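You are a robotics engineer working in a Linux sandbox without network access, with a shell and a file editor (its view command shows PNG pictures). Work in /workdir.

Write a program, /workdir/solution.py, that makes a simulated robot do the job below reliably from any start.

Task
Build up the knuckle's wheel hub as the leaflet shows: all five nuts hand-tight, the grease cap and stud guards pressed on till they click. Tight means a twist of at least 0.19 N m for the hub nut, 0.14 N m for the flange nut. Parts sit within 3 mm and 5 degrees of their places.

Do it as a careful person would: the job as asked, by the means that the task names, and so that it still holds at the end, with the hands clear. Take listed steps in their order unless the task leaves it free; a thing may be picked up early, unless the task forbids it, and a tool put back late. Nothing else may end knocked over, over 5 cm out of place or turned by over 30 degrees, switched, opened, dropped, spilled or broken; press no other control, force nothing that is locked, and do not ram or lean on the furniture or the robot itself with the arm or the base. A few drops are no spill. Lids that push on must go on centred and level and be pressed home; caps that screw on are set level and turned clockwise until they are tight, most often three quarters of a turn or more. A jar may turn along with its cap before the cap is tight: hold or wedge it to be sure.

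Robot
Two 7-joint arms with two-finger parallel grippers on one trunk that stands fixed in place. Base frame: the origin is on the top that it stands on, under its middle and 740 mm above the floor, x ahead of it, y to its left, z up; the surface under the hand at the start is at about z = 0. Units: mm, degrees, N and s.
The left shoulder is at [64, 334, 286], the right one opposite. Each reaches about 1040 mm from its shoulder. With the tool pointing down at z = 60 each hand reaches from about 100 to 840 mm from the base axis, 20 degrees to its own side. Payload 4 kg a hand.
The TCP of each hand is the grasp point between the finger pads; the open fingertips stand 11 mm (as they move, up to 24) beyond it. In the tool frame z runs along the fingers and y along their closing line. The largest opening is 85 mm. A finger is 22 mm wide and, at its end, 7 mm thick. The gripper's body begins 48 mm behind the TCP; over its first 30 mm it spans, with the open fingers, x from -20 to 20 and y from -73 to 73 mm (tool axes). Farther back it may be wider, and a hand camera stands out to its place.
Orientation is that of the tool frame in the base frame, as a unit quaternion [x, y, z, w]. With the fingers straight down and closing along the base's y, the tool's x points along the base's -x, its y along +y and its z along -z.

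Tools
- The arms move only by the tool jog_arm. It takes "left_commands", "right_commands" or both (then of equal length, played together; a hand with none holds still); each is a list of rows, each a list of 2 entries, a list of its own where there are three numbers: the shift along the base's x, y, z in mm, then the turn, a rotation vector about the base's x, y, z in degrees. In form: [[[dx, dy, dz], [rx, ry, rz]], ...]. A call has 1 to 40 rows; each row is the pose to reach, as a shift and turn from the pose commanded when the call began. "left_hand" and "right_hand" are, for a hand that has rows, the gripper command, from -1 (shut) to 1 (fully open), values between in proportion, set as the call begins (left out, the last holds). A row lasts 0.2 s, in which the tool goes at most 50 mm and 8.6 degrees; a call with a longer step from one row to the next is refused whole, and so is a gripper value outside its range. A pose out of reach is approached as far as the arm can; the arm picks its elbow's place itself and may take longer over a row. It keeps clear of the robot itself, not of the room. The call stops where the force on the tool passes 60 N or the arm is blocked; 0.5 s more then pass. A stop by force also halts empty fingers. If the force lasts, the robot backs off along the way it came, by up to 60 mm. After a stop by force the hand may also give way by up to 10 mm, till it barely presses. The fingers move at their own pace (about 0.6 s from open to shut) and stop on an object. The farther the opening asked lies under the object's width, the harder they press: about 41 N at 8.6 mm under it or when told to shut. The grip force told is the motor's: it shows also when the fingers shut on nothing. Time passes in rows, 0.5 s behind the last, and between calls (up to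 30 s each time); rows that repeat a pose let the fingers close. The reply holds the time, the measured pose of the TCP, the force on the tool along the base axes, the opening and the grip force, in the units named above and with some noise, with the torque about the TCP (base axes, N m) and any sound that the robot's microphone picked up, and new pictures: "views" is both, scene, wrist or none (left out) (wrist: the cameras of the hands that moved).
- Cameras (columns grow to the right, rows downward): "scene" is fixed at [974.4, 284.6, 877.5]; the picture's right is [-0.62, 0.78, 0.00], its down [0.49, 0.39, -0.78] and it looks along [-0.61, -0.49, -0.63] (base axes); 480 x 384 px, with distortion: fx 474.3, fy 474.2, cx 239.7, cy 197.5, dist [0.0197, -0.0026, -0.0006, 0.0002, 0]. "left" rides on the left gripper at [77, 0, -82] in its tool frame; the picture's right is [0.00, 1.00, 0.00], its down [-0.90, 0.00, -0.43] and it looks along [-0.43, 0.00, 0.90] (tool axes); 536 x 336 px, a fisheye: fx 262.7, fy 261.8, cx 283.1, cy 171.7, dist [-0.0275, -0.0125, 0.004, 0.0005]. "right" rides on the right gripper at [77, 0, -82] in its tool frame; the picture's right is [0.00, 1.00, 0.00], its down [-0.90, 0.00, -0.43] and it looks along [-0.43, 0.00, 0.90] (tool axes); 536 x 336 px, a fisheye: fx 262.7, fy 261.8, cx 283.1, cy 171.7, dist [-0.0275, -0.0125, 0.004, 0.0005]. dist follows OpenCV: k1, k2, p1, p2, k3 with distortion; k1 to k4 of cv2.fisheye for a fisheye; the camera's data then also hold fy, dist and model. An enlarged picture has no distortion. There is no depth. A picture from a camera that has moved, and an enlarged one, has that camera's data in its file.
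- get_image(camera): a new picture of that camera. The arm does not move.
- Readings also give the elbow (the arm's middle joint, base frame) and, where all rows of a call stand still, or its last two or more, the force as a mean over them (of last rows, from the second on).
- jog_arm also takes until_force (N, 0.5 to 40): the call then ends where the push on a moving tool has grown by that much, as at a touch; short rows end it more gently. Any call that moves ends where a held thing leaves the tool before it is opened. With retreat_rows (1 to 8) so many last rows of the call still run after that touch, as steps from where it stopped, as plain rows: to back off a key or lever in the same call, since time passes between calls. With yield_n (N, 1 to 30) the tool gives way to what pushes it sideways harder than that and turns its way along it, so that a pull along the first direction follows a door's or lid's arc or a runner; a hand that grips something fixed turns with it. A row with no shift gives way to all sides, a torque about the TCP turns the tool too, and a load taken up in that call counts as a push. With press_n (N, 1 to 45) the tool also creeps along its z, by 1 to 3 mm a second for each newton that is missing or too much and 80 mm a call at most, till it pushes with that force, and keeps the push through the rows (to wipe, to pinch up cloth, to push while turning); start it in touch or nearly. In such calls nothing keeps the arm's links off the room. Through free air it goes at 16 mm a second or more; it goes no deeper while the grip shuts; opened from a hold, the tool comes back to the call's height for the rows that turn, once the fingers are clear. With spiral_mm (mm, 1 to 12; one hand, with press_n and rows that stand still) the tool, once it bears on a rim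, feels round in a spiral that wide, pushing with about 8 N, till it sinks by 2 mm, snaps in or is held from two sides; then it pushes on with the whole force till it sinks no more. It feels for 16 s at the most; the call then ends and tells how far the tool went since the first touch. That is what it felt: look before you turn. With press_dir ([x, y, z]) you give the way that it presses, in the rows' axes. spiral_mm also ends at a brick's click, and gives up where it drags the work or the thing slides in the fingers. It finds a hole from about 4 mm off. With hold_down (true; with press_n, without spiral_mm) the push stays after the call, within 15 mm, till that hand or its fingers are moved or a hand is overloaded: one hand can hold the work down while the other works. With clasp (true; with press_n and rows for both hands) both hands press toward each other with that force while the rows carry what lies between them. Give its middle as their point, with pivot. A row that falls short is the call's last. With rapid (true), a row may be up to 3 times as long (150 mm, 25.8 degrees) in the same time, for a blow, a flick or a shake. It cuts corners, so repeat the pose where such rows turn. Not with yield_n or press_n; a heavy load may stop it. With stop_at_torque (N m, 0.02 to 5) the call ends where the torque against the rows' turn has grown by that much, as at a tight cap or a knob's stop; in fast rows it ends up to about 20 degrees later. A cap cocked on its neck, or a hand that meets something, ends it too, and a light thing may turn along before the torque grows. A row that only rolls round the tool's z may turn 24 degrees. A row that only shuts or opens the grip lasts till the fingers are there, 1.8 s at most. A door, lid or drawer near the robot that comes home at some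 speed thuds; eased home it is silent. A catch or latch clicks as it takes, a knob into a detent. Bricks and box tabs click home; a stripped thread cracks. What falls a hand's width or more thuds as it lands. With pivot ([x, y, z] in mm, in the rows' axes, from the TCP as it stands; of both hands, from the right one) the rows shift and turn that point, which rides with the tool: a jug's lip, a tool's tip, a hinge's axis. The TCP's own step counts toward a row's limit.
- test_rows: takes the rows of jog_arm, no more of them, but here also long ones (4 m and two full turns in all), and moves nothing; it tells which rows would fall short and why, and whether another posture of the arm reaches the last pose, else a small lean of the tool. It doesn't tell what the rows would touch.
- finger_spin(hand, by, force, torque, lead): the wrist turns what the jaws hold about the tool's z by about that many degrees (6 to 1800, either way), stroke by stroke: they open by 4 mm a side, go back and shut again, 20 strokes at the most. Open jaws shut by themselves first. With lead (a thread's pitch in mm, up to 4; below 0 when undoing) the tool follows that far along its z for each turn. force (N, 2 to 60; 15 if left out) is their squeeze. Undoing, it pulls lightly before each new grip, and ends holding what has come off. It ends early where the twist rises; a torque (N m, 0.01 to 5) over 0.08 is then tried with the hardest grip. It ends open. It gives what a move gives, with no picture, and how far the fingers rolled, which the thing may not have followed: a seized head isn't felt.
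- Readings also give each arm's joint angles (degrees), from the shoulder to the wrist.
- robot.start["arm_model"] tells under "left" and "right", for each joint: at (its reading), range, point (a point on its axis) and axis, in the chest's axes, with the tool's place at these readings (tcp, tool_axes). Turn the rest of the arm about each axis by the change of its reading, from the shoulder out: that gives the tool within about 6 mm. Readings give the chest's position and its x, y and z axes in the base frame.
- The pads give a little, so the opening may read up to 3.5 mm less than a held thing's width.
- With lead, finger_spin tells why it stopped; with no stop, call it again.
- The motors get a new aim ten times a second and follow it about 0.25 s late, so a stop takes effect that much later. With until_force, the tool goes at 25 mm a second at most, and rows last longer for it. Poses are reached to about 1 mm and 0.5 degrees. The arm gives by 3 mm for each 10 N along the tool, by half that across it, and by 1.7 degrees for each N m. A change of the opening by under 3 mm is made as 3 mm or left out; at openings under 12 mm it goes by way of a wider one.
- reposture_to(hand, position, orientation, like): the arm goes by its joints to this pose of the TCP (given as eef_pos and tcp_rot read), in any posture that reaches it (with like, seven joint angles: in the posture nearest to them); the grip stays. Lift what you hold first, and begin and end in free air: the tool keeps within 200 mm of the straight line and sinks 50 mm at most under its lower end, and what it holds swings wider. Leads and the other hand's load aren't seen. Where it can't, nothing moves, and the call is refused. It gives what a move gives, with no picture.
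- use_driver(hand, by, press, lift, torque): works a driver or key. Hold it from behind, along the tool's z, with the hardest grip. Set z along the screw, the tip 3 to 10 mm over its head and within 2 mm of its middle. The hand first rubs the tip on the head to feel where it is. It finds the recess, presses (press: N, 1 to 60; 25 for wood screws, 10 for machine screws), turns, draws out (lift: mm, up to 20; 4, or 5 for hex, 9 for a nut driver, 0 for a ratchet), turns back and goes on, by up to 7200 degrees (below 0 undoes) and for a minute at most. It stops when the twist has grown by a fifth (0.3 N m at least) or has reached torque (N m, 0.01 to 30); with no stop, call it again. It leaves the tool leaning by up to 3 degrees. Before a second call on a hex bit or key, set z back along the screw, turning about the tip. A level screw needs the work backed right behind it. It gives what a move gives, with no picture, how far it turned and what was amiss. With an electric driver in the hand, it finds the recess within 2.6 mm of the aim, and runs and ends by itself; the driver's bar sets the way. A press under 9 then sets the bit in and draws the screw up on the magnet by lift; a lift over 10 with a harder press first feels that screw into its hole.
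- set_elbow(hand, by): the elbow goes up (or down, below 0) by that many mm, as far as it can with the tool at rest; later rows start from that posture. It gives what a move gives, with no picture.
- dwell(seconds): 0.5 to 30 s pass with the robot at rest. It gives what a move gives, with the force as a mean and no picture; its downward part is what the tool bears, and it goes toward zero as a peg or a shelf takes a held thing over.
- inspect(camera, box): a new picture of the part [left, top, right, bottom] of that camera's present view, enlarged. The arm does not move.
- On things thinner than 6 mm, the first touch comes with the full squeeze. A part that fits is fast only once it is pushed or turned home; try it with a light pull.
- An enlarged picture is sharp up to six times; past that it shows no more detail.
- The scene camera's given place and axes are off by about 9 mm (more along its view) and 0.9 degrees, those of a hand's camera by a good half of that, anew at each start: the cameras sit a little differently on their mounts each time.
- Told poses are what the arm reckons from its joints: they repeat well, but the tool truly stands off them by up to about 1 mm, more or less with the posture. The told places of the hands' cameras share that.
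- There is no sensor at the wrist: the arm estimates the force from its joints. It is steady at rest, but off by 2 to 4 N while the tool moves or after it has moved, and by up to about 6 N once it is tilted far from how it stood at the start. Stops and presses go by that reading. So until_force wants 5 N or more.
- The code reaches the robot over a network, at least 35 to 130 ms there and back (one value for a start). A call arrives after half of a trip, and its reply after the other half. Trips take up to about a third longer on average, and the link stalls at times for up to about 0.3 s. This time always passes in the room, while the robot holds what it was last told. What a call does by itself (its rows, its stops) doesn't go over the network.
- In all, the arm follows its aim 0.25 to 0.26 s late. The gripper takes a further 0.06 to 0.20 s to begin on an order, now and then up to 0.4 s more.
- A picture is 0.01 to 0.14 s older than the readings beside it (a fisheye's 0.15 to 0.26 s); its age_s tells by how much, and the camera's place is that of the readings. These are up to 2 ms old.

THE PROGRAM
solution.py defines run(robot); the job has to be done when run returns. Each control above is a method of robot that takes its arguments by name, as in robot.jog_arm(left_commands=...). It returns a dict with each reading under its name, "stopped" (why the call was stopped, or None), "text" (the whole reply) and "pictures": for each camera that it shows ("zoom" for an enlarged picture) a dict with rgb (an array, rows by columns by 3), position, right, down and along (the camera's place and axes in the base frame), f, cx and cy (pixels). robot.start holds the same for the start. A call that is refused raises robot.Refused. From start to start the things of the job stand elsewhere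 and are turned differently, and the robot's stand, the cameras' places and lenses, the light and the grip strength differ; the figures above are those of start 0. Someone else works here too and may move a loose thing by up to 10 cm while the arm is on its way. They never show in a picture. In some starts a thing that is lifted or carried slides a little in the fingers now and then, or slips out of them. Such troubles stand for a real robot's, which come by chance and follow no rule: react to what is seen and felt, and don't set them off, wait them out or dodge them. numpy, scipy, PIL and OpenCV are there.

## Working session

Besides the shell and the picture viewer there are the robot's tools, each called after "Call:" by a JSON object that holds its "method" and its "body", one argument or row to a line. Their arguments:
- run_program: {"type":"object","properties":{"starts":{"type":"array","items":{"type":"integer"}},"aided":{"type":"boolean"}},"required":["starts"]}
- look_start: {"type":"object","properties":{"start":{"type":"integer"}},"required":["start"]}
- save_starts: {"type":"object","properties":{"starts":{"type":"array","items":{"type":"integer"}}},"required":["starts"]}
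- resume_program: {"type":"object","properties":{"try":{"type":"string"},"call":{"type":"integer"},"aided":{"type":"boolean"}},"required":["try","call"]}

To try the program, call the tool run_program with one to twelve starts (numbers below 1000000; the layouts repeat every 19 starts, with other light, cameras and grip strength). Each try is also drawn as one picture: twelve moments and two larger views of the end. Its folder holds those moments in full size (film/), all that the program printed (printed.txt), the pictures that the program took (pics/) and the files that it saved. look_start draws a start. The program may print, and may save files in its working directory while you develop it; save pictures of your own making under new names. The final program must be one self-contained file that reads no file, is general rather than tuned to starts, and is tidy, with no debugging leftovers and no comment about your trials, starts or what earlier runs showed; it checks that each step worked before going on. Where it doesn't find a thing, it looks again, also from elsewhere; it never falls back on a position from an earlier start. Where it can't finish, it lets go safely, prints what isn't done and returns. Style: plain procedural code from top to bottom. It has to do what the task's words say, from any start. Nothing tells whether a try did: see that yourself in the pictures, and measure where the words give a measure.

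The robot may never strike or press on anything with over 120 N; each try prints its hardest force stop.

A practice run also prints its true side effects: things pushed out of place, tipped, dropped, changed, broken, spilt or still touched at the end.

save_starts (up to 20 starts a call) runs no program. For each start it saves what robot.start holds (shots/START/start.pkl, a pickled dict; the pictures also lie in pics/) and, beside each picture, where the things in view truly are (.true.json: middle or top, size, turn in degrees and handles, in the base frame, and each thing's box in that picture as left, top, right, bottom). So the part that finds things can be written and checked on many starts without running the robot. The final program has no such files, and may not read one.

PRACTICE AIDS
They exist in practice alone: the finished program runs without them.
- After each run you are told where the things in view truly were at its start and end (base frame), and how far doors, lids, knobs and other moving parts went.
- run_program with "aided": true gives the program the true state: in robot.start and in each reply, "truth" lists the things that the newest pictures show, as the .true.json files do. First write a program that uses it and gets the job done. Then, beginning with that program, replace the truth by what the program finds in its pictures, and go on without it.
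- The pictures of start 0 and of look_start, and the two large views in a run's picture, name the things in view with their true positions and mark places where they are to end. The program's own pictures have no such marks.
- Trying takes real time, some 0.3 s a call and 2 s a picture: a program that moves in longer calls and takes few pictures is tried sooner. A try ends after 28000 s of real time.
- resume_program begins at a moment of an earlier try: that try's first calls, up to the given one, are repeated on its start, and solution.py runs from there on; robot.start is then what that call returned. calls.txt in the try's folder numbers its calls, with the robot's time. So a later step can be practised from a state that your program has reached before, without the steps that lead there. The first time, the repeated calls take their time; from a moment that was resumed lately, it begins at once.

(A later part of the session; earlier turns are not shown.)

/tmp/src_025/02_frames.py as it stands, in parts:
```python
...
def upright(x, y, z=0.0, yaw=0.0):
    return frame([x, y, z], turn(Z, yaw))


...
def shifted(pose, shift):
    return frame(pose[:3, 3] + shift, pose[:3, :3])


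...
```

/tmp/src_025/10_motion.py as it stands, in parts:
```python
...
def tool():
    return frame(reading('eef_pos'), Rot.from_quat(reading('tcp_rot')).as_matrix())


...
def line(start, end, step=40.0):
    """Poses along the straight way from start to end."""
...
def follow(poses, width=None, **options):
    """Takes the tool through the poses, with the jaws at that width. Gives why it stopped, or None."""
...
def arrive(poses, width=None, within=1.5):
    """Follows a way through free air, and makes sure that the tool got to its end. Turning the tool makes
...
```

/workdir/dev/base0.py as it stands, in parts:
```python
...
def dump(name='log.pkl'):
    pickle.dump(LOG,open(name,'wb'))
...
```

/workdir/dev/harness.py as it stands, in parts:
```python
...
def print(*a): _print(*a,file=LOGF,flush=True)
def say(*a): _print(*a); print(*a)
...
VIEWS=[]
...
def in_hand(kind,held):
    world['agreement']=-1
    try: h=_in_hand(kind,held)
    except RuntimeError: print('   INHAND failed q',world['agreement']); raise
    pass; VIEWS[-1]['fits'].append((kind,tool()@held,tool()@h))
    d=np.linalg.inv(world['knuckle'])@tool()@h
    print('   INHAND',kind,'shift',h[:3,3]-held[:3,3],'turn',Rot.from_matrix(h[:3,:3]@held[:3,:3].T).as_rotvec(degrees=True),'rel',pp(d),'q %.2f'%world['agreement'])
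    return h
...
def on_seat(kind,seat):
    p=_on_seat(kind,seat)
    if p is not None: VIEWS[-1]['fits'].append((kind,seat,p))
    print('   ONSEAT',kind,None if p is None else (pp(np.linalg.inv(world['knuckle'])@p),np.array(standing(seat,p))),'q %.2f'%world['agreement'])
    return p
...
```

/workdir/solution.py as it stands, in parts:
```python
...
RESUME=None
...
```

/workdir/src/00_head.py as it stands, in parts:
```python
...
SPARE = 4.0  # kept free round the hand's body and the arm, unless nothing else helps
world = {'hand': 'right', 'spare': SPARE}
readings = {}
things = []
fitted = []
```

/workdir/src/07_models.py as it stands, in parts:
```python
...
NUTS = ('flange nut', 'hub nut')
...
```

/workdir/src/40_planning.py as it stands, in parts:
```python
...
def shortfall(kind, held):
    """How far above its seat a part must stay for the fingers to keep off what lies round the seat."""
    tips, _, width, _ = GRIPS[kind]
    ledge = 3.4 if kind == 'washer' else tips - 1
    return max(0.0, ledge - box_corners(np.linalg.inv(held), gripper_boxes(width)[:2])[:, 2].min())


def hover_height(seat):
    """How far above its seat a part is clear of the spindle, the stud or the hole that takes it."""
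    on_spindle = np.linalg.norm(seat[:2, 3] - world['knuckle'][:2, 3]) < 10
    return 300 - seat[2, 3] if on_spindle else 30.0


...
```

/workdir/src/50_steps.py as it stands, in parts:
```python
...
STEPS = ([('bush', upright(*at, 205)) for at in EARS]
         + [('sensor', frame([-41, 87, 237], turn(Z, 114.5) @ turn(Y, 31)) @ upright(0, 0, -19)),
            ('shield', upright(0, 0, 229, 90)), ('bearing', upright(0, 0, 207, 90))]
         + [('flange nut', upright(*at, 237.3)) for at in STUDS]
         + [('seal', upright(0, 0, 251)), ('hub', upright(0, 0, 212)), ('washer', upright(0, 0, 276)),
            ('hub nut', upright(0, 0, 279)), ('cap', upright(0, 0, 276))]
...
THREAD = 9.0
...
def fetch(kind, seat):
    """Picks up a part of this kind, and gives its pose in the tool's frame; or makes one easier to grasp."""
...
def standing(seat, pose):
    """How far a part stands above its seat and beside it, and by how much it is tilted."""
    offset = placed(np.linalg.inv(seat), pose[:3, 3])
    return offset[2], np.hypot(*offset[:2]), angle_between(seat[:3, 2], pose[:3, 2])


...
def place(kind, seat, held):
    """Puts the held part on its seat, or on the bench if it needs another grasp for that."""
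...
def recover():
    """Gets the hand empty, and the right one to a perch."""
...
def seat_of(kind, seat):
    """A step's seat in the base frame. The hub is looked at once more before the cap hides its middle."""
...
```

```bash
cd /workdir; ls dev; cat dev/build.py; cat dev/ev.sh dev/tr.sh; cat /tmp/sub.py; cat /tmp/g.py; cat /tmp/x2.py
```

```text
base0.py
build.py
cal0.py
core.py
ev.sh
harness.py
load.py
meas.py
mech_common.py
pics.py
plot.py
rings.py
sheet.py
show.sh
t1.py
t2.py
t3.py
tr.sh
x1.npy
import sys,glob,base64,zlib,argparse
ap=argparse.ArgumentParser(); ap.add_argument('--cp'); ap.add_argument('--last',default='len(STEPS)'); ap.add_argument('--skip',default=''); ap.add_argument('--final',action='store_true'); ap.add_argument('--extra')
a=ap.parse_args()
s=''.join(open(f).read() for f in sorted(glob.glob('/workdir/src/*.py')))
if a.final: s=''.join(l for l in s.splitlines(True) if "world['agreement']" not in l)
if not a.final:
    s+=open('/workdir/dev/harness.py').read()
    s+=f"RESUME={base64.b64encode(zlib.compress(open(a.cp,'rb').read())).decode() if a.cp else None!r}\nLAST={a.last}\nSKIP=[{a.skip}]\n"
    if a.extra: s+=open(a.extra).read()
open('/workdir/solution.py','w').write(s); compile(s,'s','exec'); print(len(s.split('\n')),'lines')
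#!/bin/bash
# ev.sh run... : events per step
for r in "$@"; do echo "== $r"; python3 - /workdir/runs/$r/trace.txt <<'PY'
import sys,re
out=[];cur=None
for l in open(sys.argv[1]):
    m=re.match(r'=== step (\d+) call (\d+) wall \d+ ?(.*)',l)
    if m: cur=[f'{m[1]} {m[3]} @{m[2]}:']; out.append(cur); continue
    if cur is None:
        cur=['prep']; out.append(cur)
    if 'PICK' in l: cur.append('p')
    if l.startswith('Going on'):
        t=l.split(': ',1)[1].strip()
        cur.append('SLIP' if 'left the tool' in t else '['+re.sub(r'the (bush|sensor|shield|bearing|flange nut|seal|hub nut|hub|washer|cap|guard) ?','',t)[:42]+']')
    if 'REFUSED' in l: cur.append('REFUSED')
    if 'thud' in l: cur.append('thud')
    if 'spiral' in l: cur.append('s')
    if re.match(r'\d+ jog_ar L',l) and 'L' not in cur[-1:]: cur.append('L')
    if 'ONSEAT' in l:
        m=re.search(r'array\(\[(.*)\]\)\) q (.*)',l); cur.append('('+','.join(x.strip() for x in m[1].split(','))+')' if m else '(none)')
for c in out:
    if len(c)>3 or (len(c)==3 and c[1]!='p'): print('  ',' '.join(c)[:600])
PY
done
#!/bin/bash
# tr.sh run [from-pattern] [to-pattern]
sed -n "/${2:-.}/,/${3:-NEVER}/p" /workdir/runs/$1/trace.txt | grep -v "^ .*File\|^  *[~^]" | sed "s/the force on the tool changed by as much as was asked.*/FORCE/; s/ (right hand)//; s/'right_hand'/rh/; s/jog_ar/j/; s/  */ /g; s/\[ /[/g; s/ \]/]/g" | cut -c1-190
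def sub(p,pairs):
    p='/workdir/'+p
    s=open(p).read()
    for a,b in pairs:
        assert s.count(a)>=1,(p,a)
        s=s.replace(a,b)
    open(p,'w').write(s)
def between(p,a,b,new):
    p='/workdir/'+p
    s=open(p).read(); i=s.index(a); j=s.index(b,i) if b else len(s)
    open(p,'w').write(s[:i]+new+s[j:])
exec(open('/workdir/dev/core.py').read())
import collections
def load_cp(run,k=99):
    s=pickle.load(open(f'/workdir/runs/{run}/cp{k:02d}.pkl','rb')); world.update(s['world']); things[:]=s['things']; fitted[:]=s['fitted']; world['tried']=[]
def from_views(run,n):
    v=[v for v in pickle.load(open(f'/workdir/runs/{run}/views.pkl','rb')) if v['n']<=n and len(v['fits'])>5][-1]
    things[:]=[dict(kind=k,pose=p,score=1.5,sharpness=0) for k,p,_ in v['fits']]
def desc(way,t):
    if way is None: return None
    h=np.linalg.inv(t['pose'])@way[0]
    return 'slant %.0f head %.0f pads %s cant %.0f n%d lift %.0f'%(angle_between(way[0][:3,2],-Z),heading(-way[0][:3,2]),placed(h,12*Z).round(),np.degrees(np.arcsin(h[2,1])),len(way),gap(way[0],way[3])[0])
def why(t,hand,ign=()):
    world['hand']=hand; sc=surroundings(t,*ign); c=collections.Counter(); kind=t['kind']; w=GRIPS[kind][2]+10; best=[]
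    for cost,g in grasps_of(t):
        if joints_for(g)[1]<4: c['joints']+=1; continue
        held=np.linalg.inv(g)@t['pose']; own=low_to_high(placed(t['pose'],SHAPES[kind]['skin']))
        if hand_room(g,w,own)<=.3: c['own']+=1; continue
        hr=hand_room(g,w,sc['points']); ar=arm_room(g,sc,None)
        if hr<1: c['hand']+=1; continue
        if ar<1: c['arm']+=1; continue
        way,tc=way_out(g,kind,held,sc,30) if c['ok']<5 else (1,0)
        if way is not None and needs_righting(t,g) and way_upright(t,g,sc)[1] is None: c['right']+=1; continue
        c['way' if way is None else 'ok']+=1; best.append((round(float(hr),1),round(float(ar),1),round(float(cost),1),round(angle_between(g[:3,2],-Z)),round(heading(-g[:3,2])),way is not None))
    print(hand,dict(c),sorted(best,reverse=True)[:4]); world['hand']='right'
def at(P,hand='right'): readings.update({hand+'_eef_pos':P[:3,3],hand+'_tcp_rot':Rot.from_matrix(P[:3,:3]).as_quat()})

def truth_of(name):
    return [(t['centre'],t['yaw'],t['tilt']) for t in readings.get('truth',[]) if t['name'].endswith(name)]
def washer_tests(rng):
    for k in range(3):
        try:
            search('washer'); t=loose('washer')[0]; held=pick(t,None,plan_pick(t,None,untried)); set_down('washer',held); break
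        except RuntimeError as e: say(e)
    for n in range(9):
      try:
        world['tried']=[]; leave(); world['trouble']=tool(); search('washer'); t=loose('washer')[0]
        slant=[0,5,10,5,10,15][rng.integers(6)]; mode=rng.integers(4)
        ok=lambda g: abs(angle_between(g[:3,2],-Z)-slant)<2
        way=plan_pick(t,None,ok); first=way[0]
        enter(way,index_at(way,75),42,within=5); t['sharpness']=0.0; take_stock(look(surround('washer',t['pose'],45)))
        if not any(t is o for o in things): continue
        way=plan_pick(t,None,lambda g: ok(g) and max(gap(g,first))<22); world['way']=way
        G=way[0]; sh=[0,5,8,8][mode]*(slant>0)
        way=[shifted(p,sh*np.sign(G[2,0])*G[:3,0]*[1,1,0]) for p in way]
        arrive(way[index_at(way,18):index_at(way,75)][::-1],within=1.0)
        follow(way[:index_at(way,18)][::-1]+[way[0]],until_force=14); z0=tool()[2,3]
        follow([tool()]*4,press_n=8,press_dir=[0,0,-1]); z1=tool()[2,3]; f1=reading('force')[2]
        if mode==3: follow([tool()]*5,0,press_n=18,press_dir=[0,0,-1])
        else: set_jaws(0)
        z2=tool()[2,3]; f2=reading('force')[2]; op=reading('opening')
        follow(line(tool(),shifted(way[0],30*Z),10)); good=reading('opening')>25
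        res=''
        if good:
            held=np.linalg.inv(way[0])@t['pose']; world['held']='washer',held
            try: held=in_hand('washer',held); res=(held[:3,3].round(1).tolist(),round(angle_between((tool()@held)[:3,2],Z)))
            except RuntimeError as e: res=e
            follow(line(tool(),shifted(way[0],-1*Z),5),until_force=8); release('washer')
        else: set_jaws(42)
        say('WT',slant,'m',mode,'z %.1f %.1f (%.0f) %.1f (%.0f)'%(z0,z1,f1,z2,f2),op,'OK' if good else 'no',res)
      except (RuntimeError,IndexError,TypeError) as e: say('WT',repr(e)[:60])
def elbow_test():
    leave(); visit(frame([416,200,170],facing_down(-90)))
    for yaw in (170,-30):
        arrive(arc(tool(),frame([416,200,170],facing_down(yaw))))
        say('ET',reading('joint angles')[2],(reading('elbow')-elbow_of(tool())).round())
def run(robot):
    world.update(robot=robot,held=None,way=[],tried=[]); readings.update(robot.start)
    rng=np.random.default_rng(int(robot.start['pictures']['right']['rgb'].sum()))
    try:
        prepare(robot); h=loose('hub holder')[0]
        if any(np.linalg.norm(t['pose'][:2,3]-h['pose'][:2,3])<25 for t in loose('bush')):
            for step in range(3):
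                checkpoint(step); kind,seat=STEPS[step]; world['kind']=kind; install(kind,seat_of(kind,seat))
            say('done')
        else: washer_tests(rng); elbow_test()
    except Exception:
        print(traceback.format_exc()); say(traceback.format_exc()[-250:])
    pickle.dump(VIEWS,open('views.pkl','wb'))
```

```bash
cd /workdir; cat dev/harness.py; cat dev/pics.py; dev/ev.sh 026_start66 026_start95 026_start67; ls runs | tail -30
```

```text
# ================= dev harness
import pickle,base64,time,traceback,zlib
np.set_printoptions(precision=1,suppress=True,linewidth=200)
LOGF=open('trace.txt','w'); N=[0]; T0=time.time()
_print=print
def print(*a): _print(*a,file=LOGF,flush=True)
def say(*a): _print(*a); print(*a)
_act=act
CAP=4800
class Late(Exception): pass
def act(control,**a):
    if time.time()-T0>CAP: raise Late('wall time is up')
    try: r=_act(control,**a)
    except Exception as e:
        print('REFUSED',control,e); N[0]+=1; raise
    N[0]+=1
    if control not in('inspect','get_image'):
        h=a.get('hand') or ('left' if 'left_commands' in a else 'right')
        extra={k:(np.round(v,2).tolist() if not isinstance(v,str) else v) for k,v in a.items() if not k.endswith('commands') and k not in('hand','like','position','orientation')}
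        txt=' | '.join(l for l in r['text'].split('\n') if not l.startswith(('left','right','chest','clock','stops so far','truth')) and l)
        txt=txt.replace('; the commanded pose is now the measured one','')
        print(N[0],control[:6],('L' if h=='left' else '')+str(len(a.get(h+'_commands',[]))),extra or '','t%.0f'%r['clock'],np.array(r[h+'_eef_pos']),'F',np.array(r[h+'_force']),'op',r[h+'_opening'],round(r[h+'_gripper_force']),'q3',round(r[h+'_joint angles'][2]),txt[:260])
    return r
VIEWS=[]
_look=look
def look(points=None,box=None):
    v=_look(points,box); v['n']=N[0]
    cv2.imwrite(f'v{N[0]:04d}.png',v['rgb'][...,::-1]); VIEWS.append(dict(n=N[0],f=v['f'],centre=v['centre'],tool=v['tool'],opening=v['opening'],mount=world['mount'].copy(),fits=[]))
    print(N[0],'look')
    for t in readings.get('truth',[]):
        if t['name'].endswith(world.get('kind','#')) and (t['centre'][2]>100 or t['tilt']>5) and not any(np.linalg.norm(placed(f['pose'],SHAPES[f['kind']]['middle'])-t['centre'])<4 for f in fitted): print('   TRUTH',t['name'],t['centre'],t['yaw'],t['tilt'],t['foot_top_z'])
    return v
def pp(P): return f"{P[:3,3]} yaw {heading(P[:3,0]):.1f} axis {np.degrees(P[:2,2])}"
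_in_hand=in_hand
def in_hand(kind,held):
    world['agreement']=-1
    try: h=_in_hand(kind,held)
    except RuntimeError: print('   INHAND failed q',world['agreement']); raise
    pass; VIEWS[-1]['fits'].append((kind,tool()@held,tool()@h))
    d=np.linalg.inv(world['knuckle'])@tool()@h
    print('   INHAND',kind,'shift',h[:3,3]-held[:3,3],'turn',Rot.from_matrix(h[:3,:3]@held[:3,:3].T).as_rotvec(degrees=True),'rel',pp(d),'q %.2f'%world['agreement'])
    return h
_on_seat=on_seat
def on_seat(kind,seat):
    p=_on_seat(kind,seat)
    if p is not None: VIEWS[-1]['fits'].append((kind,seat,p))
    print('   ONSEAT',kind,None if p is None else (pp(np.linalg.inv(world['knuckle'])@p),np.array(standing(seat,p))),'q %.2f'%world['agreement'])
    return p
_pick=pick
def pick(thing,seat,way):
    h=np.linalg.inv(way[0])@thing['pose']
    print('   PICK',thing['kind'],pp(thing['pose']),'tilt %.0f slant %.0f askew %.0f'%(angle_between(thing['pose'][:3,2],Z),angle_between(way[0][:3,2],-Z),angle_between(h[:3,2],-Z)))
    return _pick(thing,seat,way)
_take=take_stock
def take_stock(v):
    before={id(t):(t['kind'],t['pose']) for t in things}; keep=list(things); _take(v)
    for t in keep:
        if not any(t is o for o in things): print('   GONE',t['kind'],t['pose'][:3,3])
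    for t in things:
        if id(t) not in before or before[id(t)][0]!=t['kind'] or angle_between(before[id(t)][1][:3,2],t['pose'][:3,2])>20: print('   NEW',t['kind'],t['pose'][:3,3],'tilt %.0f s %.2f'%(angle_between(t['pose'][:3,2],Z),t['score']))
    VIEWS[-1]['fits']+=[(t['kind'],t['pose'],t['pose']) for t in things]
def checkpoint(step):
    state=dict(world={k:v for k,v in world.items() if k!='robot'},things=things,fitted=fitted,step=step,n=N[0])
    pickle.dump(state,open(f'cp{step:02d}.pkl','wb')); pickle.dump(VIEWS,open('views.pkl','wb'))
    print(f'=== step {step} call {N[0]} wall {time.time()-T0:.0f}',STEPS[step][0] if step<len(STEPS) else '')
def run(robot):
    world.update(robot=robot,held=None,way=[]); readings.update(robot.start); first=0
    try:
        if RESUME:
            s=pickle.loads(zlib.decompress(base64.b64decode(RESUME))); world.update(s['world']); things[:]=s['things']; fitted[:]=s['fitted']; first=s['step']; N[0]=s['n']
        if RESUME: fitted.extend(dict(kind=k,pose=world['knuckle']@q) for k,q in STEPS[len(fitted):first])
        else: prepare(robot)
        for step in range(first,LAST):
            checkpoint(step); kind,seat=STEPS[step]; world['kind']=kind
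            if step not in SKIP: install(kind,seat_of(kind,seat))
            else: fitted.append(dict(kind=kind,pose=world['knuckle']@seat))
        checkpoint(LAST); say('finished at',readings['clock'],'wall',round(time.time()-T0))
    except Exception:
        print(traceback.format_exc()); say(traceback.format_exc()[-150:]); say('failed in step',world.get('kind'),readings['clock'])
    pickle.dump(VIEWS,open('views.pkl','wb')); checkpoint(99); globals()['CAP']=1e9; let_go()
exec(open('/workdir/dev/core.py').read())
run=sys.argv[1]; ims=[]; ns=list(map(int,sys.argv[2:]))
for n in ns:
    v=RV(run,n); ims.append(overlay(v,[(dict(SHAPES[k],sunk=-1),b) for k,a,b in v['fits']],1))
sheet(ims,'/tmp/s.png',min(3,len(ims)),.75 if len(ims)>2 else 1,ns)
== 026_start66
   2 sensor @111: p s (-0.9,3.2,4.4)
   3 shield @138: p s s s [does not go onto its seat] [there is no room to set down] [there is no room to set down] [there is no room to set down] [there is no room to set down] [there is no room to set down] [there is no room to set down] [there is no room to set down] [there is no room to set down] [there is no room to set down] [there is no room to set down] [there is no room to set down] [there is no room to set down] [there is no room to set down] [there is no room to set down] [there is no room to set down] [there is no room to set down] [there is no room to set down] [there is no room to s
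== 026_start95
   1 bush @89: p s (2.,0.9,0.8)
   2 sensor @139: L p s (-0.1,2.5,4.6)
   3 shield @187: p s s s [does not go onto its seat] (none) p s (1.6,0.6,0.2)
   5 flange nut @293: p s (9.4,1.2,1.6) (1.2,0.,1.)
   6 flange nut @326: p s (11.,0.5,0.9) (-0.7,2.4,0.3)
   7 flange nut @361: p s (10.7,0.1,1.3) (-1.9,1.2,0.5)
   8 flange nut @398: p s (10.,0.6,1.) (-2.1,1.9,0.2)
   12 hub nut @490: p s (8.3,1.7,1.2) (-1.2,1.7,1.6)
   13 cap @526: (1.3,0.3,0.2) p (0.6,1.4,0.6)
   14 guard @551: p p (0.3,1.1,2.5)
   15 guard @593: p s (0.8,1.3,2.5)
   16 guard @618: p s s s [does not go onto its seat] (none) p [is no longer where it was] (none) p (0.8,1.,2.5)
   17 guard @698: p p (0.3,1.2,2.3)
== 026_start67
   0 bush @69: p s (0.7,0.5,0.7)
   2 sensor @111: p s (0.1,2.,4.6)
   3 shield @135: p [does not sit in the fingers as it should] (none) p (1.7,0.8,0.3)
   4 bearing @180: p s (-0.1,0.6,0.8)
   5 flange nut @204: p s (8.5,0.5,1.4) (1.3,0.1,0.8)
   6 flange nut @237: p s (10.9,0.7,1.2) (-2.1,1.5,0.6)
   7 flange nut @273: p s (9.8,0.1,1.2) (-2.2,1.2,2.6)
   8 flange nut @310: p s (9.9,0.1,0.8) (-2.3,1.7,0.9)
   12 hub nut @406: p s (6.6,1.4,0.3) (-0.8,1.4,0.4)
   13 cap @441: (0.5,0.1,0.1) p (-0.7,0.3,0.5)
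   14 guard @467: p s (1.8,0.3,2.7)
   17 guard @539: p s (0.5,1.,2.5)
022_start49
022_start50
022_start51
023_start52
023_start53
024_start0
024_start19
024_start38
024_start54
024_start55
024_start57
025_start0
025_start19
025_start38
025_start54
025_start55
025_start56
025_start57
026_start59
026_start63
026_start65
026_start66
026_start67
026_start68
026_start69
026_start73
026_start74
026_start75
026_start76
026_start95
```

View /workdir/start0/pics/000_scene.png

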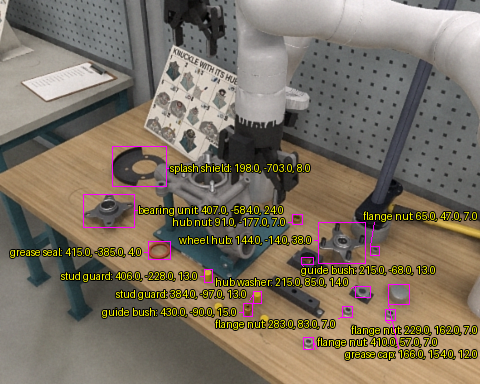

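```bash
cd /workdir; dev/tr.sh 026_start66 "=== step 3" "no room" | head -90; dev/tr.sh 026_start95 "=== step 3" "=== step 4" | head -130 | grep -v look
```

```text
=== step 3 call 138 wall 414 shield
139 j 3 t271 [322.3 -213. 430.2] F [-0.6 0. -0.2] op 24.8 0 q3 11 
 PICK shield [149.9 -622.3 1.] yaw -69.6 axis [0.1 0.] tilt 0 slant 10 askew 10
140 repost 0 t275 [358.4 -406.3 430.4] F [-0.6 -0.3 1.3] op 24.8 0 q3 18 
141 repost 0 t278 [258.8 -591.7 430.] F [-0.3 -1.8 0.6] op 24.8 0 q3 5 
142 j 16 {rh: -0.69} t282 [227.2 -559.8 121.2] F [-0.6 -1.2 1.4] op 12.8 0 q3 1 
143 look
 NEW rack [-1.3 -652.1 -0.4] tilt 0 s 1.35
144 j 5 t285 [220.5 -555.1 50.] F [-0.6 0.4 0.1] op 12.8 0 q3 2 
145 j 3 {'until_force': 14} t287 [220.2 -555.1 31.3] F [-0.2 -0.6 0.2] op 12.8 0 q3 2 
146 j 1 {rh: -1.0} t288 [220.3 -555.1 31.3] F [-0.1 -0.3 0.5] op 3.2 28 q3 2 
147 j 3 t289 [220.4 -554.4 60.8] F [-0.7 0. -2.9] op 3.2 28 q3 2 
148 look
 INHAND shield shift [0.8 -0.6 1.7] turn [0.8 0.1 -0.5] rel [-164.4 -322.2 29.4] yaw -69.7 axis [-0.7 -0.4] q 0.78
149 j 10 t292 [225.3 -458. 212.9] F [-0.4 -1.5 -2.9] op 3.2 28 q3 -8 
150 j 6 t294 [224.1 -356.2 321.4] F [-0.4 -1.1 -1.4] op 3.2 28 q3 -20 
151 j 7 t296 [225.7 -339.3 340.7] F [-0.1 -0.7 -2.2] op 3.2 27 q3 -15 
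152 j 7 t299 [224.7 -339.1 329.7] F [-1.5 -1.8 -0.9] op 3.2 28 q3 -9 
153 look
 TRUTH splash shield [300.0, -316.0, 306.0] 90.0 1 [297.0, 315.0]
 INHAND shield shift [0.2 -0.3 0.6] turn [0.8 -0. 0.2] rel [-0.7 0.3 298.9] yaw 89.9 axis [0.7 0.2] q 0.76
154 j 2 t300 [225.6 -339.6 329.4] F [-1.3 -0.9 -1.3] op 3.2 28 q3 -9 
155 j 19 {'until_force': 10} t304 [224.1 -339.1 276.6] F [-0.9 -0.8 -0.8] op 3.2 27 q3 -11 stopped in row 16: FORCE
156 look
 TRUTH splash shield [300.0, -316.0, 255.0] 90.0 4 [240.0, 271.0]
 INHAND shield shift [-1.5 0.5 -0.7] turn [-0.3 -3.5 0.1] rel [0.1 -0.5 248.] yaw 89.8 axis [-1.8 3.2] q 0.69
157 j 2 {'press_n': 12, 'spiral_mm': 4, 'press_dir': [-0.0, -0.0, -1.0]} t310 [221.8 -340. 252.1] F [-1.8 -1.3 2.5] op 3.2 28 q3 -8 the right tool went since the first touch: [-1.9, -0.4, -4
158 j 2 {'until_force': 10} t311 [221.4 -339.9 251.6] F [-0.8 -1.9 1.8] op 3.2 28 q3 -7 stopped in row 2: FORCE
159 look
 TRUTH splash shield [298.0, -317.0, 241.0] 90.0 9 [217.0, 265.0]
 INHAND shield shift [-0.6 0.6 -4.3] turn [-0.8 0.4 0.] rel [-0.3 -1.1 236.8] yaw 89.2 axis [-7.2 0.1] q 0.41
160 j 5 t313 [221.8 -340.2 313.3] F [-0.1 -1.6 -1.4] op 3.2 28 q3 -6 
161 look
 TRUTH splash shield [299.0, -317.0, 299.0] 90.0 5 [281.0, 316.0]
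 INHAND shield shift [1.9 -0.8 3.3] turn [0.5 1.8 -0.1] rel [-1. -0.5 293.5] yaw 89.4 axis [-5.3 -0.9] q 0.76
162 j 3 t315 [226. -340.7 328.7] F [0.1 -1.3 -0.8] op 3.2 28 q3 -7 
163 j 19 {'until_force': 10} t319 [225. -340.1 275.4] F [-1. -0.2 -1.1] op 3.2 28 q3 -8 stopped in row 16: FORCE
164 look
 TRUTH splash shield [300.0, -317.0, 254.0] 90.0 1 [243.0, 265.0]
 INHAND shield shift [-0.8 0.1 -0.3] turn [-0.1 -1.4 0.3] rel [0.2 -0.8 247.1] yaw 89.4 axis [-0.8 1.2] q 0.68
165 j 2 {'press_n': 12, 'spiral_mm': 4, 'press_dir': [-0.0, -0.0, -1.0]} t324 [223.1 -340.6 252.6] F [-1.1 -0.6 3.4] op 3.2 28 q3 -6 the right tool went since the first touch: [-1.7, -0.4, -
166 j 2 {'until_force': 10} t325 [222.9 -340.7 251.9] F [-2.4 -1.8 3.2] op 3.2 28 q3 -6 stopped in row 2: FORCE
167 look
 TRUTH splash shield [299.0, -317.0, 240.0] 90.0 7 [218.0, 262.0]
 INHAND shield shift [-0.8 0.5 -4.2] turn [-0.6 0.2 -0.2] rel [0.2 -1.2 235.5] yaw 89.4 axis [-5.2 -0.8] q 0.43
168 j 5 t328 [222.8 -341.1 315.1] F [0.6 -0.8 -1.7] op 3.2 28 q3 -5 
169 look
 TRUTH splash shield [299.0, -318.0, 298.0] 89.0 4 [283.0, 313.0]
 INHAND shield shift [1.6 -0.7 3.7] turn [0.7 0.9 -0.2] rel [-0.8 -1.2 293.4] yaw 89.3 axis [-3.6 -1.1] q 0.76
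170 j 2 t329 [226. -340.6 327.8] F [-0.2 -1.6 -1.6] op 3.2 28 q3 -6 
171 j 19 {'until_force': 10} t333 [224.8 -340.3 276.5] F [-1.1 -1.2 -1.2] op 3.2 28 q3 -8 stopped in row 16: FORCE
172 look
 TRUTH splash shield [300.0, -317.0, 256.0] 90.0 1 [245.0, 267.0]
 INHAND shield shift [-0.8 0.2 -0.6] turn [-0.2 -1. 0.1] rel [-0.3 -0.5 249.3] yaw 89.9 axis [-0.9 1.] q 0.69
173 j 2 {'press_n': 12, 'spiral_mm': 4, 'press_dir': [-0.0, -0.0, -1.0]} t338 [222.8 -341. 251.4] F [-2.5 -1.6 3.2] op 3.2 28 q3 -4 the right tool went since the first touch: [-2.0, -0.8, -5
174 j 2 {'until_force': 10} t339 [222.5 -341. 251.] F [-1.5 -1.4 1.3] op 3.2 29 q3 -4 stopped in row 2: FORCE
175 look
 TRUTH splash shield [298.0, -317.0, 240.0] 90.0 8 [218.0, 263.0]
 INHAND shield shift [-0.8 0.6 -3.5] turn [-1. -0.1 -0.1] rel [-0.3 -0.8 236.6] yaw 90.0 axis [-6.6 -1.7] q 0.55
176 j 5 t341 [222.1 -341.2 313.2] F [0.1 -2.1 -1.] op 3.2 28 q3 -3 
Going on after trouble with the shield: the shield does not go onto its seat
Going on after trouble with the shield: there is no room to set the shield down
=== step 3 call 187 wall 644 shield
188 j 3 t421 [330.7 -221.7 430.2] F [-0.6 -1.7 1.8] op 24.4 0 q3 2 
 PICK shield [182.5 -689. 1.] yaw -178.4 axis [0. 0.] tilt 0 slant 0 askew 0
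189 repost 0 t424 [412.3 -474.8 430.5] F [0.5 0.5 3.2] op 24.4 0 q3 1 
190 repost 0 t427 [246.8 -761.4 430.1] F [-0.1 0.6 1.8] op 24.4 0 q3 2 
191 j 15 {rh: -0.69} t430 [248.3 -761.9 125.] F [-1.3 -2. -0.6] op 13.2 0 q3 3 
193 j 5 t434 [247. -762. 49.9] F [-0.4 -1.2 0.5] op 13.2 0 q3 2 
194 j 3 {'until_force': 14} t435 [247.2 -761.2 30.8] F [1.4 -0.9 0.5] op 13.2 0 q3 2 
195 j 1 {rh: -1.0} t436 [247.3 -761.2 31.] F [2. -0.7 1.3] op 3.2 36 q3 2 
196 j 3 t437 [247.9 -761.9 59.7] F [0.1 -1.1 -2.2] op 3.2 36 q3 2 
 INHAND shield shift [1. -0.8 2.3] turn [0.8 -0.3 -0.4] rel [-133.2 -389.5 29.4] yaw -178.7 axis [-0.6 0.4] q 0.81
198 j 7 t440 [245.1 -642. 143.7] F [3.1 -1. -1.1] op 3.2 36 q3 -10 
199 j 7 t442 [243.6 -503.2 242.1] F [0.3 -1.5 -0.6] op 3.2 35 q3 -21 
200 j 7 t444 [241. -362.7 338.7] F [-0.6 -2.2 0.] op 3.2 36 q3 -26 
201 set_el 0 {'by': 200} t446 [241.7 -362.9 338.9] F [-0.1 -1. -1.5] op 3.2 36 q3 -18 
202 j 6 t447 [241.1 -362.8 339.5] F [0. -1.4 -1.3] op 3.2 36 q3 -10 
203 j 7 t449 [241.1 -363.9 338.9] F [0.6 1.2 0.] op 3.2 35 q3 -2 
204 j 9 t452 [241.3 -363.6 329.2] F [0.8 -0.8 1.6] op 3.2 36 q3 7 
 TRUTH splash shield [300.0, -316.0, 306.0] 90.0 1 [297.0, 315.0]
 INHAND shield shift [-0.1 -0.4 0.4] turn [0.7 0.2 0.] rel [-0.7 -0.1 299.9] yaw 90.4 axis [0.7 -0.] q 0.79
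206 j 2 t453 [240.8 -363.3 329.] F [0.6 -0.4 -0.3] op 3.2 36 q3 7 
207 j 19 {'until_force': 10} t457 [240.4 -363.2 279.1] F [-3.3 -0.4 3.3] op 3.2 36 q3 7 stopped in row 15: FORCE
 TRUTH splash shield [300.0, -315.0, 259.0] 90.0 2 [247.0, 271.0]
 INHAND shield shift [-0.8 0.7 -3.5] turn [-0.8 -0.9 -0.3] rel [0.2 -0.3 254.7] yaw 90.4 axis [-1.6 0.2] q 0.62
209 j 2 {'press_n': 12, 'spiral_mm': 4, 'press_dir': [-0.0, -0.0, -1.0]} t461 [238.6 -364.8 252.9] F [-0.2 -0.2 4.3] op 3.2 36 q3 11 the right tool went since the first touch: [-1.8, -1.7, -
210 j 3 {'until_force': 10} t462 [238.4 -364.9 252.4] F [-0.8 -0.4 4.] op 3.2 36 q3 12 stopped in row 3: FORCE
 TRUTH splash shield [298.0, -316.0, 240.0] 90.0 8 [217.0, 264.0]
 INHAND shield shift [-0.1 0.6 -0.5] turn [-0.4 -0.4 0.2] rel [-0.2 -0.5 236.] yaw 90.3 axis [-5.4 -2.5] q 0.54
212 j 5 t464 [238.1 -364.1 315.1] F [-0.1 -1.2 -1.2] op 3.2 35 q3 10 
 TRUTH splash shield [298.0, -316.0, 299.0] 90.0 5 [281.0, 316.0]
 INHAND shield shift [1. -0.7 2.9] turn [0.4 0.8 0.2] rel [-1.7 0.6 294.5] yaw 90.1 axis [-4.1 -2.4] q 0.85
214 j 2 t466 [242.1 -363.7 328.7] F [0.8 -0.6 -1.6] op 3.2 36 q3 7 
215 j 19 {'until_force': 10} t469 [240.9 -364.3 279.2] F [-0.1 0.9 -1.1] op 3.2 35 q3 8 stopped in row 15: FORCE
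 TRUTH splash shield [300.0, -317.0, 257.0] 90.0 0 [248.0, 266.0]
 INHAND shield shift [-0.3 0. -0.3] turn [0.1 0. -0.2] rel [-0.5 -0.8 250.9] yaw 90.3 axis [0.3 -0.2] q 0.77
217 j 2 {'press_n': 12, 'spiral_mm': 4, 'press_dir': [-0.0, -0.0, -1.0]} t474 [238.9 -365.9 253.2] F [-1.7 -0.5 3.9] op 3.2 36 q3 12 the right tool went since the first touch: [-2.0, -1.4, -
218 j 2 {'until_force': 10} t475 [238.8 -365.9 252.9] F [-1.3 -0.8 4.9] op 3.2 36 q3 13 stopped in row 2: FORCE
 TRUTH splash shield [299.0, -317.0, 240.0] 91.0 7 [218.0, 261.0]
 INHAND shield shift [-0.7 0.8 -2.5] turn [-1. -0.2 0.5] rel [-0.2 -1. 235.8] yaw 90.1 axis [-5. -3.4] q 0.66
220 j 5 t477 [238.4 -365.1 315.8] F [0.2 0. -2.3] op 3.2 35 q3 11 
 TRUTH splash shield [298.0, -317.0, 299.0] 91.0 4 [283.0, 316.0]
 INHAND shield shift [0.8 -0.7 2.8] turn [1. 0.1 -0.4] rel [-1.5 -0.2 294.7] yaw 90.4 axis [-3.6 -2.4] q 0.81
222 j 2 t479 [241.4 -363.7 328.3] F [-0.3 -0.8 -1.6] op 3.2 36 q3 8 
223 j 19 {'until_force': 10} t482 [240.5 -363.8 279.4] F [-1.7 -2.4 -0.1] op 3.2 36 q3 8 stopped in row 15: FORCE
 TRUTH splash shield [300.0, -317.0, 257.0] 90.0 0 [249.0, 266.0]
 INHAND shield shift [-0.3 0.2 -0.4] turn [0. 0.1 -0.1] rel [-0.1 -0.7 251.4] yaw 90.0 axis [-0.1 0.1] q 0.77
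225 j 2 {'press_n': 12, 'spiral_mm': 4, 'press_dir': [-0.0, -0.0, -1.0]} t487 [239. -365.9 253.2] F [-1.4 -1.9 3.9] op 3.2 35 q3 13 the right tool went since the first touch: [-1.9, -1.6, -5
226 j 2 {'until_force': 10} t488 [238.8 -366. 252.8] F [1.4 -1.4 3.8] op 3.2 37 q3 14 stopped in row 2: FORCE
 TRUTH splash shield [299.0, -317.0, 240.0] 91.0 7 [218.0, 261.0]
 INHAND shield shift [-0.6 0.7 -1.8] turn [-0.9 -0.1 0.6] rel [0.1 -1.1 235.7] yaw 90.1 axis [-5.2 -3.5] q 0.69
228 j 5 t490 [238.4 -365.3 316.3] F [1. 0. -0.2] op 3.2 36 q3 12 
Going on after trouble with the shield: the shield does not go onto its seat
229 j 9 t494 [266.5 -370.3 369.] F [0.9 0.6 -1.] op 3.2 35 q3 4 
230 j 5 t495 [267.4 -370.2 370.3] F [0.6 -1.2 -1.9] op 3.2 36 q3 -2 
231 j 8 t497 [264.1 -420.5 315.6] F [0.1 1.4 0.2] op 3.2 36 q3 0 
232 j 7 t500 [259.1 -536.8 192.6] F [2.1 -0.8 -0.9] op 3.2 36 q3 11 
233 j 8 t502 [254.7 -653. 58.2] F [0.7 -0.9 -1.1] op 3.2 36 q3 16 
234 j 8 {'until_force': 8} t504 [255.2 -653.7 29.9] F [0.3 -0.1 2.3] op 3.2 36 q3 14 stopped in row 8: FORCE
235 j 1 {rh: -0.74} t505 [255.3 -653.7 29.9] F [-0.1 -1.3 0.2] op 10.8 0 q3 14 
236 j 21 t510 [251.1 -650.9 430.2] F [1.1 0.6 -0.6] op 10.8 0 q3 25 
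237 repost 0 t513 [356.1 -323.2 430.] F [1.2 -0.9 1.9] op 10.8 0 q3 -6 
238 j 4 t514 [302.1 -324.4 346.7] F [1.8 1.2 2.3] op 10.8 0 q3 -6 
 ONSEAT shield None q 0.35
 PICK shield [166.4 -696. 2.3] yaw -105.1 axis [0.2 0.2] tilt 0 slant 0 askew 0
240 j 3 t516 [356.7 -324.5 430.4] F [-0.5 -0.7 0.7] op 10.8 0 q3 -6 
241 repost 0 t519 [256.2 -653.8 429.8] F [1.9 -0.2 1.4] op 10.8 0 q3 2 
242 j 15 {rh: -0.69} t523 [255.7 -653.8 125.1] F [0.9 0.5 2.4] op 14.0 0 q3 1 
244 j 5 t526 [256.1 -655.1 49.9] F [1.2 -0.7 1.6] op 14.0 0 q3 1 
245 j 3 {'until_force': 14} t528 [255.5 -654.4 29.4] F [0.4 -2.8 2.2] op 14.0 0 q3 1 
246 j 1 {rh: -1.0} t529 [255.4 -654.3 30.4] F [1.3 -1.2 1.6] op 3.2 36 q3 1 
247 j 3 t530 [256.3 -654.7 58.7] F [0. -0.9 -1.6] op 3.2 36 q3 2 
 INHAND shield shift [0.7 -0.8 1.3] turn [0.6 -0.4 -0.5] rel [-147.7 -396.6 29.4] yaw -104.8 axis [-0.1 -0.8] q 0.78
249 j 9 t533 [248.8 -517. 191.5] F [-0.3 -1. -1.4] op 3.2 36 q3 -12 
250 j 9 t536 [241.7 -363.9 339.3] F [-0.3 -0.2 -2.4] op 3.2 36 q3 -20 
251 j 8 t538 [240.8 -363.4 338.1] F [0. -0.1 -2.1] op 3.2 36 q3 -12 
252 j 9 t540 [241. -363. 328.8] F [0.7 -0.1 -0.2] op 3.2 36 q3 -4 
 TRUTH splash shield [301.0, -316.0, 306.0] 90.0 1 [297.0, 315.0]
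 INHAND shield shift [-0.1 -0.4 0.3] turn [0.7 0.5 -0.] rel [-0.2 -0.6 300.1] yaw 89.9 axis [0.7 0.] q 0.79
254 j 2 t542 [241.3 -361.8 327.9] F [-1.8 -0.5 -0.6] op 3.2 36 q3 -4 
255 j 19 {'until_force': 10} t545 [240.6 -362.7 279.5] F [0. -0.2 1.2] op 3.2 36 q3 -3 stopped in row 15: FORCE
 TRUTH splash shield [300.0, -315.0, 260.0] 91.0 2 [248.0, 271.0]
 INHAND shield shift [-0.9 0.9 -1.6] turn [-0.8 -0.4 -0.2] rel [0.7 0.3 254.2] yaw 90.6 axis [-1.3 -0.4] q 0.69
257 j 2 {'press_n': 12, 'spiral_mm': 4, 'press_dir': [-0.0, -0.0, -1.0]} t550 [238. -364.1 252.] F [-0.7 -2.6 4.1] op 3.2 35 q3 2 the right tool went since the first touch: [-2.7, -1.6, -27.
258 j 3 {'until_force': 10} t551 [237.7 -364.3 251.7] F [0.2 -1.9 2.5] op 3.2 36 q3 3 stopped in row 3: FORCE
 TRUTH splash shield [298.0, -316.0, 240.0] 90.0 8 [216.0, 264.0]
 INHAND shield shift [-0.1 0.7 -1.5] turn [-1.1 -0.1 -0.2] rel [0. -0.3 236.6] yaw 90.6 axis [-6.1 -4.1] q 0.71
260 j 5 t553 [238.4 -364.2 313.9] F [0.6 -0.6 -0.7] op 3.2 36 q3 2 
 TRUTH splash shield [299.0, -316.0, 299.0] 90.0 5 [280.0, 318.0]
 INHAND shield shift [1. -0.7 2.9] turn [0.8 0. 0.4] rel [-0.2 -0.1 294.4] yaw 90.0 axis [-4.9 -3.] q 0.81
262 j 3 t554 [241. -363.1 329.7] F [0.8 -2.9 -0.6] op 3.2 36 q3 -3 
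263 j 19 {'until_force': 10} t559 [239.9 -363.2 256.9] F [-2.1 0.1 7.5] op 3.2 36 q3 -2 
 TRUTH splash shield [300.0, -316.0, 238.0] 90.0 2 [225.0, 250.0]
 INHAND shield shift [-0.7 0.7 -3.] turn [-0.9 0.1 0.4] rel [0.4 -0.2 231.9] yaw 89.6 axis [-1.4 -0.9] q 0.68
265 j 1 {rh: -0.74} t561 [240. -363.2 257.2] F [0.7 -1.6 0.3] op 10.8 0 q3 -2 
266 j 10 t563 [305.7 -379.8 428.1] F [0.8 -1.7 0.9] op 10.8 0 q3 0 
267 j 6 t565 [323. -363.9 428.3] F [0.4 -2. 0.5] op 10.8 0 q3 -6 
268 j 7 t567 [338.3 -347.3 429.5] F [-0.1 -1.9 0.9] op 10.8 0 q3 -10 
269 j 7 t569 [356.9 -323.1 429.7] F [-0.4 -1.5 3.] op 10.8 0 q3 -14 
270 j 4 t570 [302.1 -324.6 346.6] F [1.7 -1.1 1.9] op 10.8 0 q3 -14 
 TRUTH splash shield [300.0, -316.0, 237.0] 90.0 0 [229.0, 245.0]
 ONSEAT shield ('[0.3 -0.5 230.6] yaw 90.1 axis [-0.1 0.1]', array([1.6, 0.6, 0.2])) q 0.78
=== step 4 call 271 wall 849 bearing
```

```bash
cd /workdir; for r in runs/02[0-6]_*; do echo "$r $(dev/ev.sh $(basename $r) | grep '3 shield' | cut -c1-150)"; done 2>/dev/null | grep shield; dev/tr.sh 026_start74 "=== step 3" "=== step 4" | grep -v look
```

```text
runs/021_start30    3 shield @180: p s s (1.1,0.5,0.1)
runs/021_start31    3 shield @145: p [stopped in row 23 (right hand): the arm wa] (none) p (2.5,0.6,0.4)
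runs/022_start40    3 shield @117: p s s (1.4,0.9,0.4)
runs/022_start43    3 shield @120: p s (1.9,0.5,0.3)
runs/022_start44    3 shield @121: p s (2.6,0.4,0.4)
runs/022_start45    3 shield @124: p [is not in the fingers] p (1.9,0.7,0.1)
runs/022_start46    3 shield @116: p s (1.4,0.5,0.4)
runs/022_start47    3 shield @115: p [does not sit in the fingers as it should] (none) p (2.3,0.8,0.3)
runs/022_start49    3 shield @128: p s s (1.4,1.3,0.3)
runs/026_start59    3 shield @131: p s (2.1,1.1,0.3)
runs/026_start66    3 shield @138: p s s s [does not go onto its seat] [there is no room to set down] [there is no room to set down] [there is no room to set down] [th
runs/026_start67    3 shield @135: p [does not sit in the fingers as it should] (none) p (1.7,0.8,0.3)
runs/026_start68    3 shield @145: p s (1.9,0.8,0.1)
runs/026_start73    3 shield @193: p s (1.3,0.4,0.3)
runs/026_start75    3 shield @132: p [is not in the fingers] p SLIP (none) p (1.6,0.3,0.4)
runs/026_start95    3 shield @187: p s s s [does not go onto its seat] (none) p s (1.6,0.6,0.2)
=== step 3 call 217 wall 683 shield
218 j 3 t474 [331.7 -158.7 431.1] F [-1.3 -1.1 -0.2] op 24.4 0 q3 -1 
 PICK shield [213.7 -522.8 1.6] yaw 70.6 axis [0.1 -0.] tilt 0 slant 10 askew 10
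219 repost 0 t477 [360.3 -433. 430.7] F [-0.5 -1. -3.] op 24.4 0 q3 23 
220 repost 0 t481 [166.9 -625.2 430.4] F [0. -1.8 -0.1] op 24.4 0 q3 26 
221 j 15 {rh: -0.69} t485 [141.2 -589.8 124.6] F [0.5 0.6 0.3] op 13.7 0 q3 26 
223 j 5 t488 [134.3 -581.1 51.3] F [0. -0.1 -0.1] op 13.3 0 q3 21 
224 j 2 t489 [135. -580.8 49.7] F [0.8 -1. -1.3] op 13.7 0 q3 21 
225 j 3 {'until_force': 14} t490 [135.2 -581. 31.] F [0.6 -2. -2.2] op 13.7 0 q3 19 
226 j 1 {rh: -1.0} t491 [135.3 -581.1 31.1] F [1. -2.4 -1.5] op 3.2 37 q3 19 
227 j 3 t492 [134.4 -581.6 60.6] F [-1.6 1.1 -1.3] op 3.2 37 q3 22 
 INHAND shield shift [0.6 0.2 0.8] turn [-0.5 -0.2 -0.1] rel [-102.8 -271.8 29.2] yaw 71.3 axis [1.1 -0.2] q 0.82
229 j 22 t499 [259.7 -331.2 329.2] F [-2.4 -0.1 -2.6] op 3.2 37 q3 -8 
 TRUTH splash shield [299.0, -265.0, 306.0] 90.0 1 [297.0, 315.0]
 INHAND shield shift [0.1 0.3 0.3] turn [-0.3 0. 0.1] rel [-0.4 0.4 299.] yaw 90.1 axis [-0. 0.3] q 0.76
231 j 2 t500 [259.9 -331.7 330.] F [-2.4 0.3 -2.3] op 3.2 37 q3 -8 
232 j 19 {'until_force': 10} t504 [259.5 -332.3 257.4] F [-2.5 -3.2 2.] op 3.2 36 q3 -8 
 TRUTH splash shield [299.0, -266.0, 238.0] 90.0 3 [224.0, 252.0]
 INHAND shield shift [-1.2 -0.7 -3.9] turn [0.9 -0.5 -1.2] rel [-0.6 0.6 232.5] yaw 91.2 axis [-0.4 -1.8] q 0.55
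234 j 1 {rh: -0.74} t507 [259.4 -332.3 257.8] F [-1.4 -2. -1.2] op 10.8 0 q3 -8 
235 j 9 t509 [308.3 -364.5 428.6] F [-1.8 -1.9 -2.] op 10.8 0 q3 -7 
236 j 6 t511 [357.4 -259.2 429.9] F [-0.3 -1.2 -0.7] op 10.8 0 q3 -18 
237 j 4 t512 [303.4 -261.4 350.1] F [-0.6 -0.5 -0.1] op 10.8 0 q3 -18 
 TRUTH splash shield [299.0, -265.0, 237.0] 90.0 0 [229.0, 245.0]
 ONSEAT shield ('[-0.6 0.8 229.9] yaw 90.0 axis [-0.3 0.3]', array([0.9, 1. , 0.4])) q 0.73
=== step 4 call 238 wall 736 bearing
```

```bash
cd /workdir; cat > /tmp/x3.py <<'EOF'

RNG=np.random.default_rng(3)
def insert(kind, seat, held):
    axis = seat[:3, 2]
    off=np.r_[RNG.normal(0,0.8,2),0]; yaw=RNG.normal(0,0.5)
    hover = shifted(seat @ upright(0, 0, hover_height(seat),yaw),off)
    held = in_hand(kind, held)
    arrive(line(tool(), hover @ np.linalg.inv(held), 15) + [hover @ np.linalg.inv(held)], within=1.0)
    goal = max(shortfall(kind, held), THREAD * (kind in NUTS))
    st=follow(line(tool(), shifted(tool(), (goal - 1 - standing(seat, tool() @ held)[0]) * axis), 4), until_force=8)
    h0=standing(seat, tool() @ held)
    say('ST off',off[:2],'%.1f'%yaw,'stop' if st else 'free',np.array(h0),end='') if 0 else None
    world['note']=('ST',off[:2].round(1).tolist(),round(yaw,1),'stop' if st else 'free',np.array(h0).round(1).tolist())
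def run(robot):
    world.update(robot=robot,held=None,way=[]); readings.update(robot.start)
    s=pickle.loads(zlib.decompress(base64.b64decode(RESUME))); world.update(s['world']); things[:]=s['things']; fitted[:]=s['fitted']; N[0]=s['n']
    kind,seat=STEPS[3]; world['kind']=kind; seat=seat_of(kind,seat)
    world.update(visited=False, clicked=False, tight=False, tried=[], held=None, spare=SPARE)
    try:
        for n in range(14):
            try:
                recover(); world['tried']=[]
                held=fetch(kind,seat); place(kind,seat,held)
                pose=on_seat(kind,seat)
                tr=[(t['centre'],t['tilt']) for t in readings.get('truth',[]) if t['name'].endswith('shield')]
                say(*world['note'],None if pose is None else np.array(standing(seat,pose)),tr)
                if pose is None: break
                things.append(dict(kind=kind, pose=pose, outlet=max(30, hover_height(seat) - standing(seat,pose)[0]) * seat[:3, 2],score=1.3, sharpness=0.0))
            except RuntimeError as e: say(e)
    except Exception:
        print(traceback.format_exc()); say(traceback.format_exc()[-250:])
    pickle.dump(VIEWS,open('views.pkl','wb'))
EOF
python3 dev/build.py --cp runs/026_start66/cp03.pkl --extra /tmp/x3.py; sed -n 136,141p runs/026_start66/calls.txt | cut -c1-100
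```

```text
1829 lines
136 267.9 s jog_arm
137 269.3 s jog_arm
138 269.4 s inspect
139 270.9 s jog_arm
140 274.7 s reposture_to
141 278.0 s reposture_to
```

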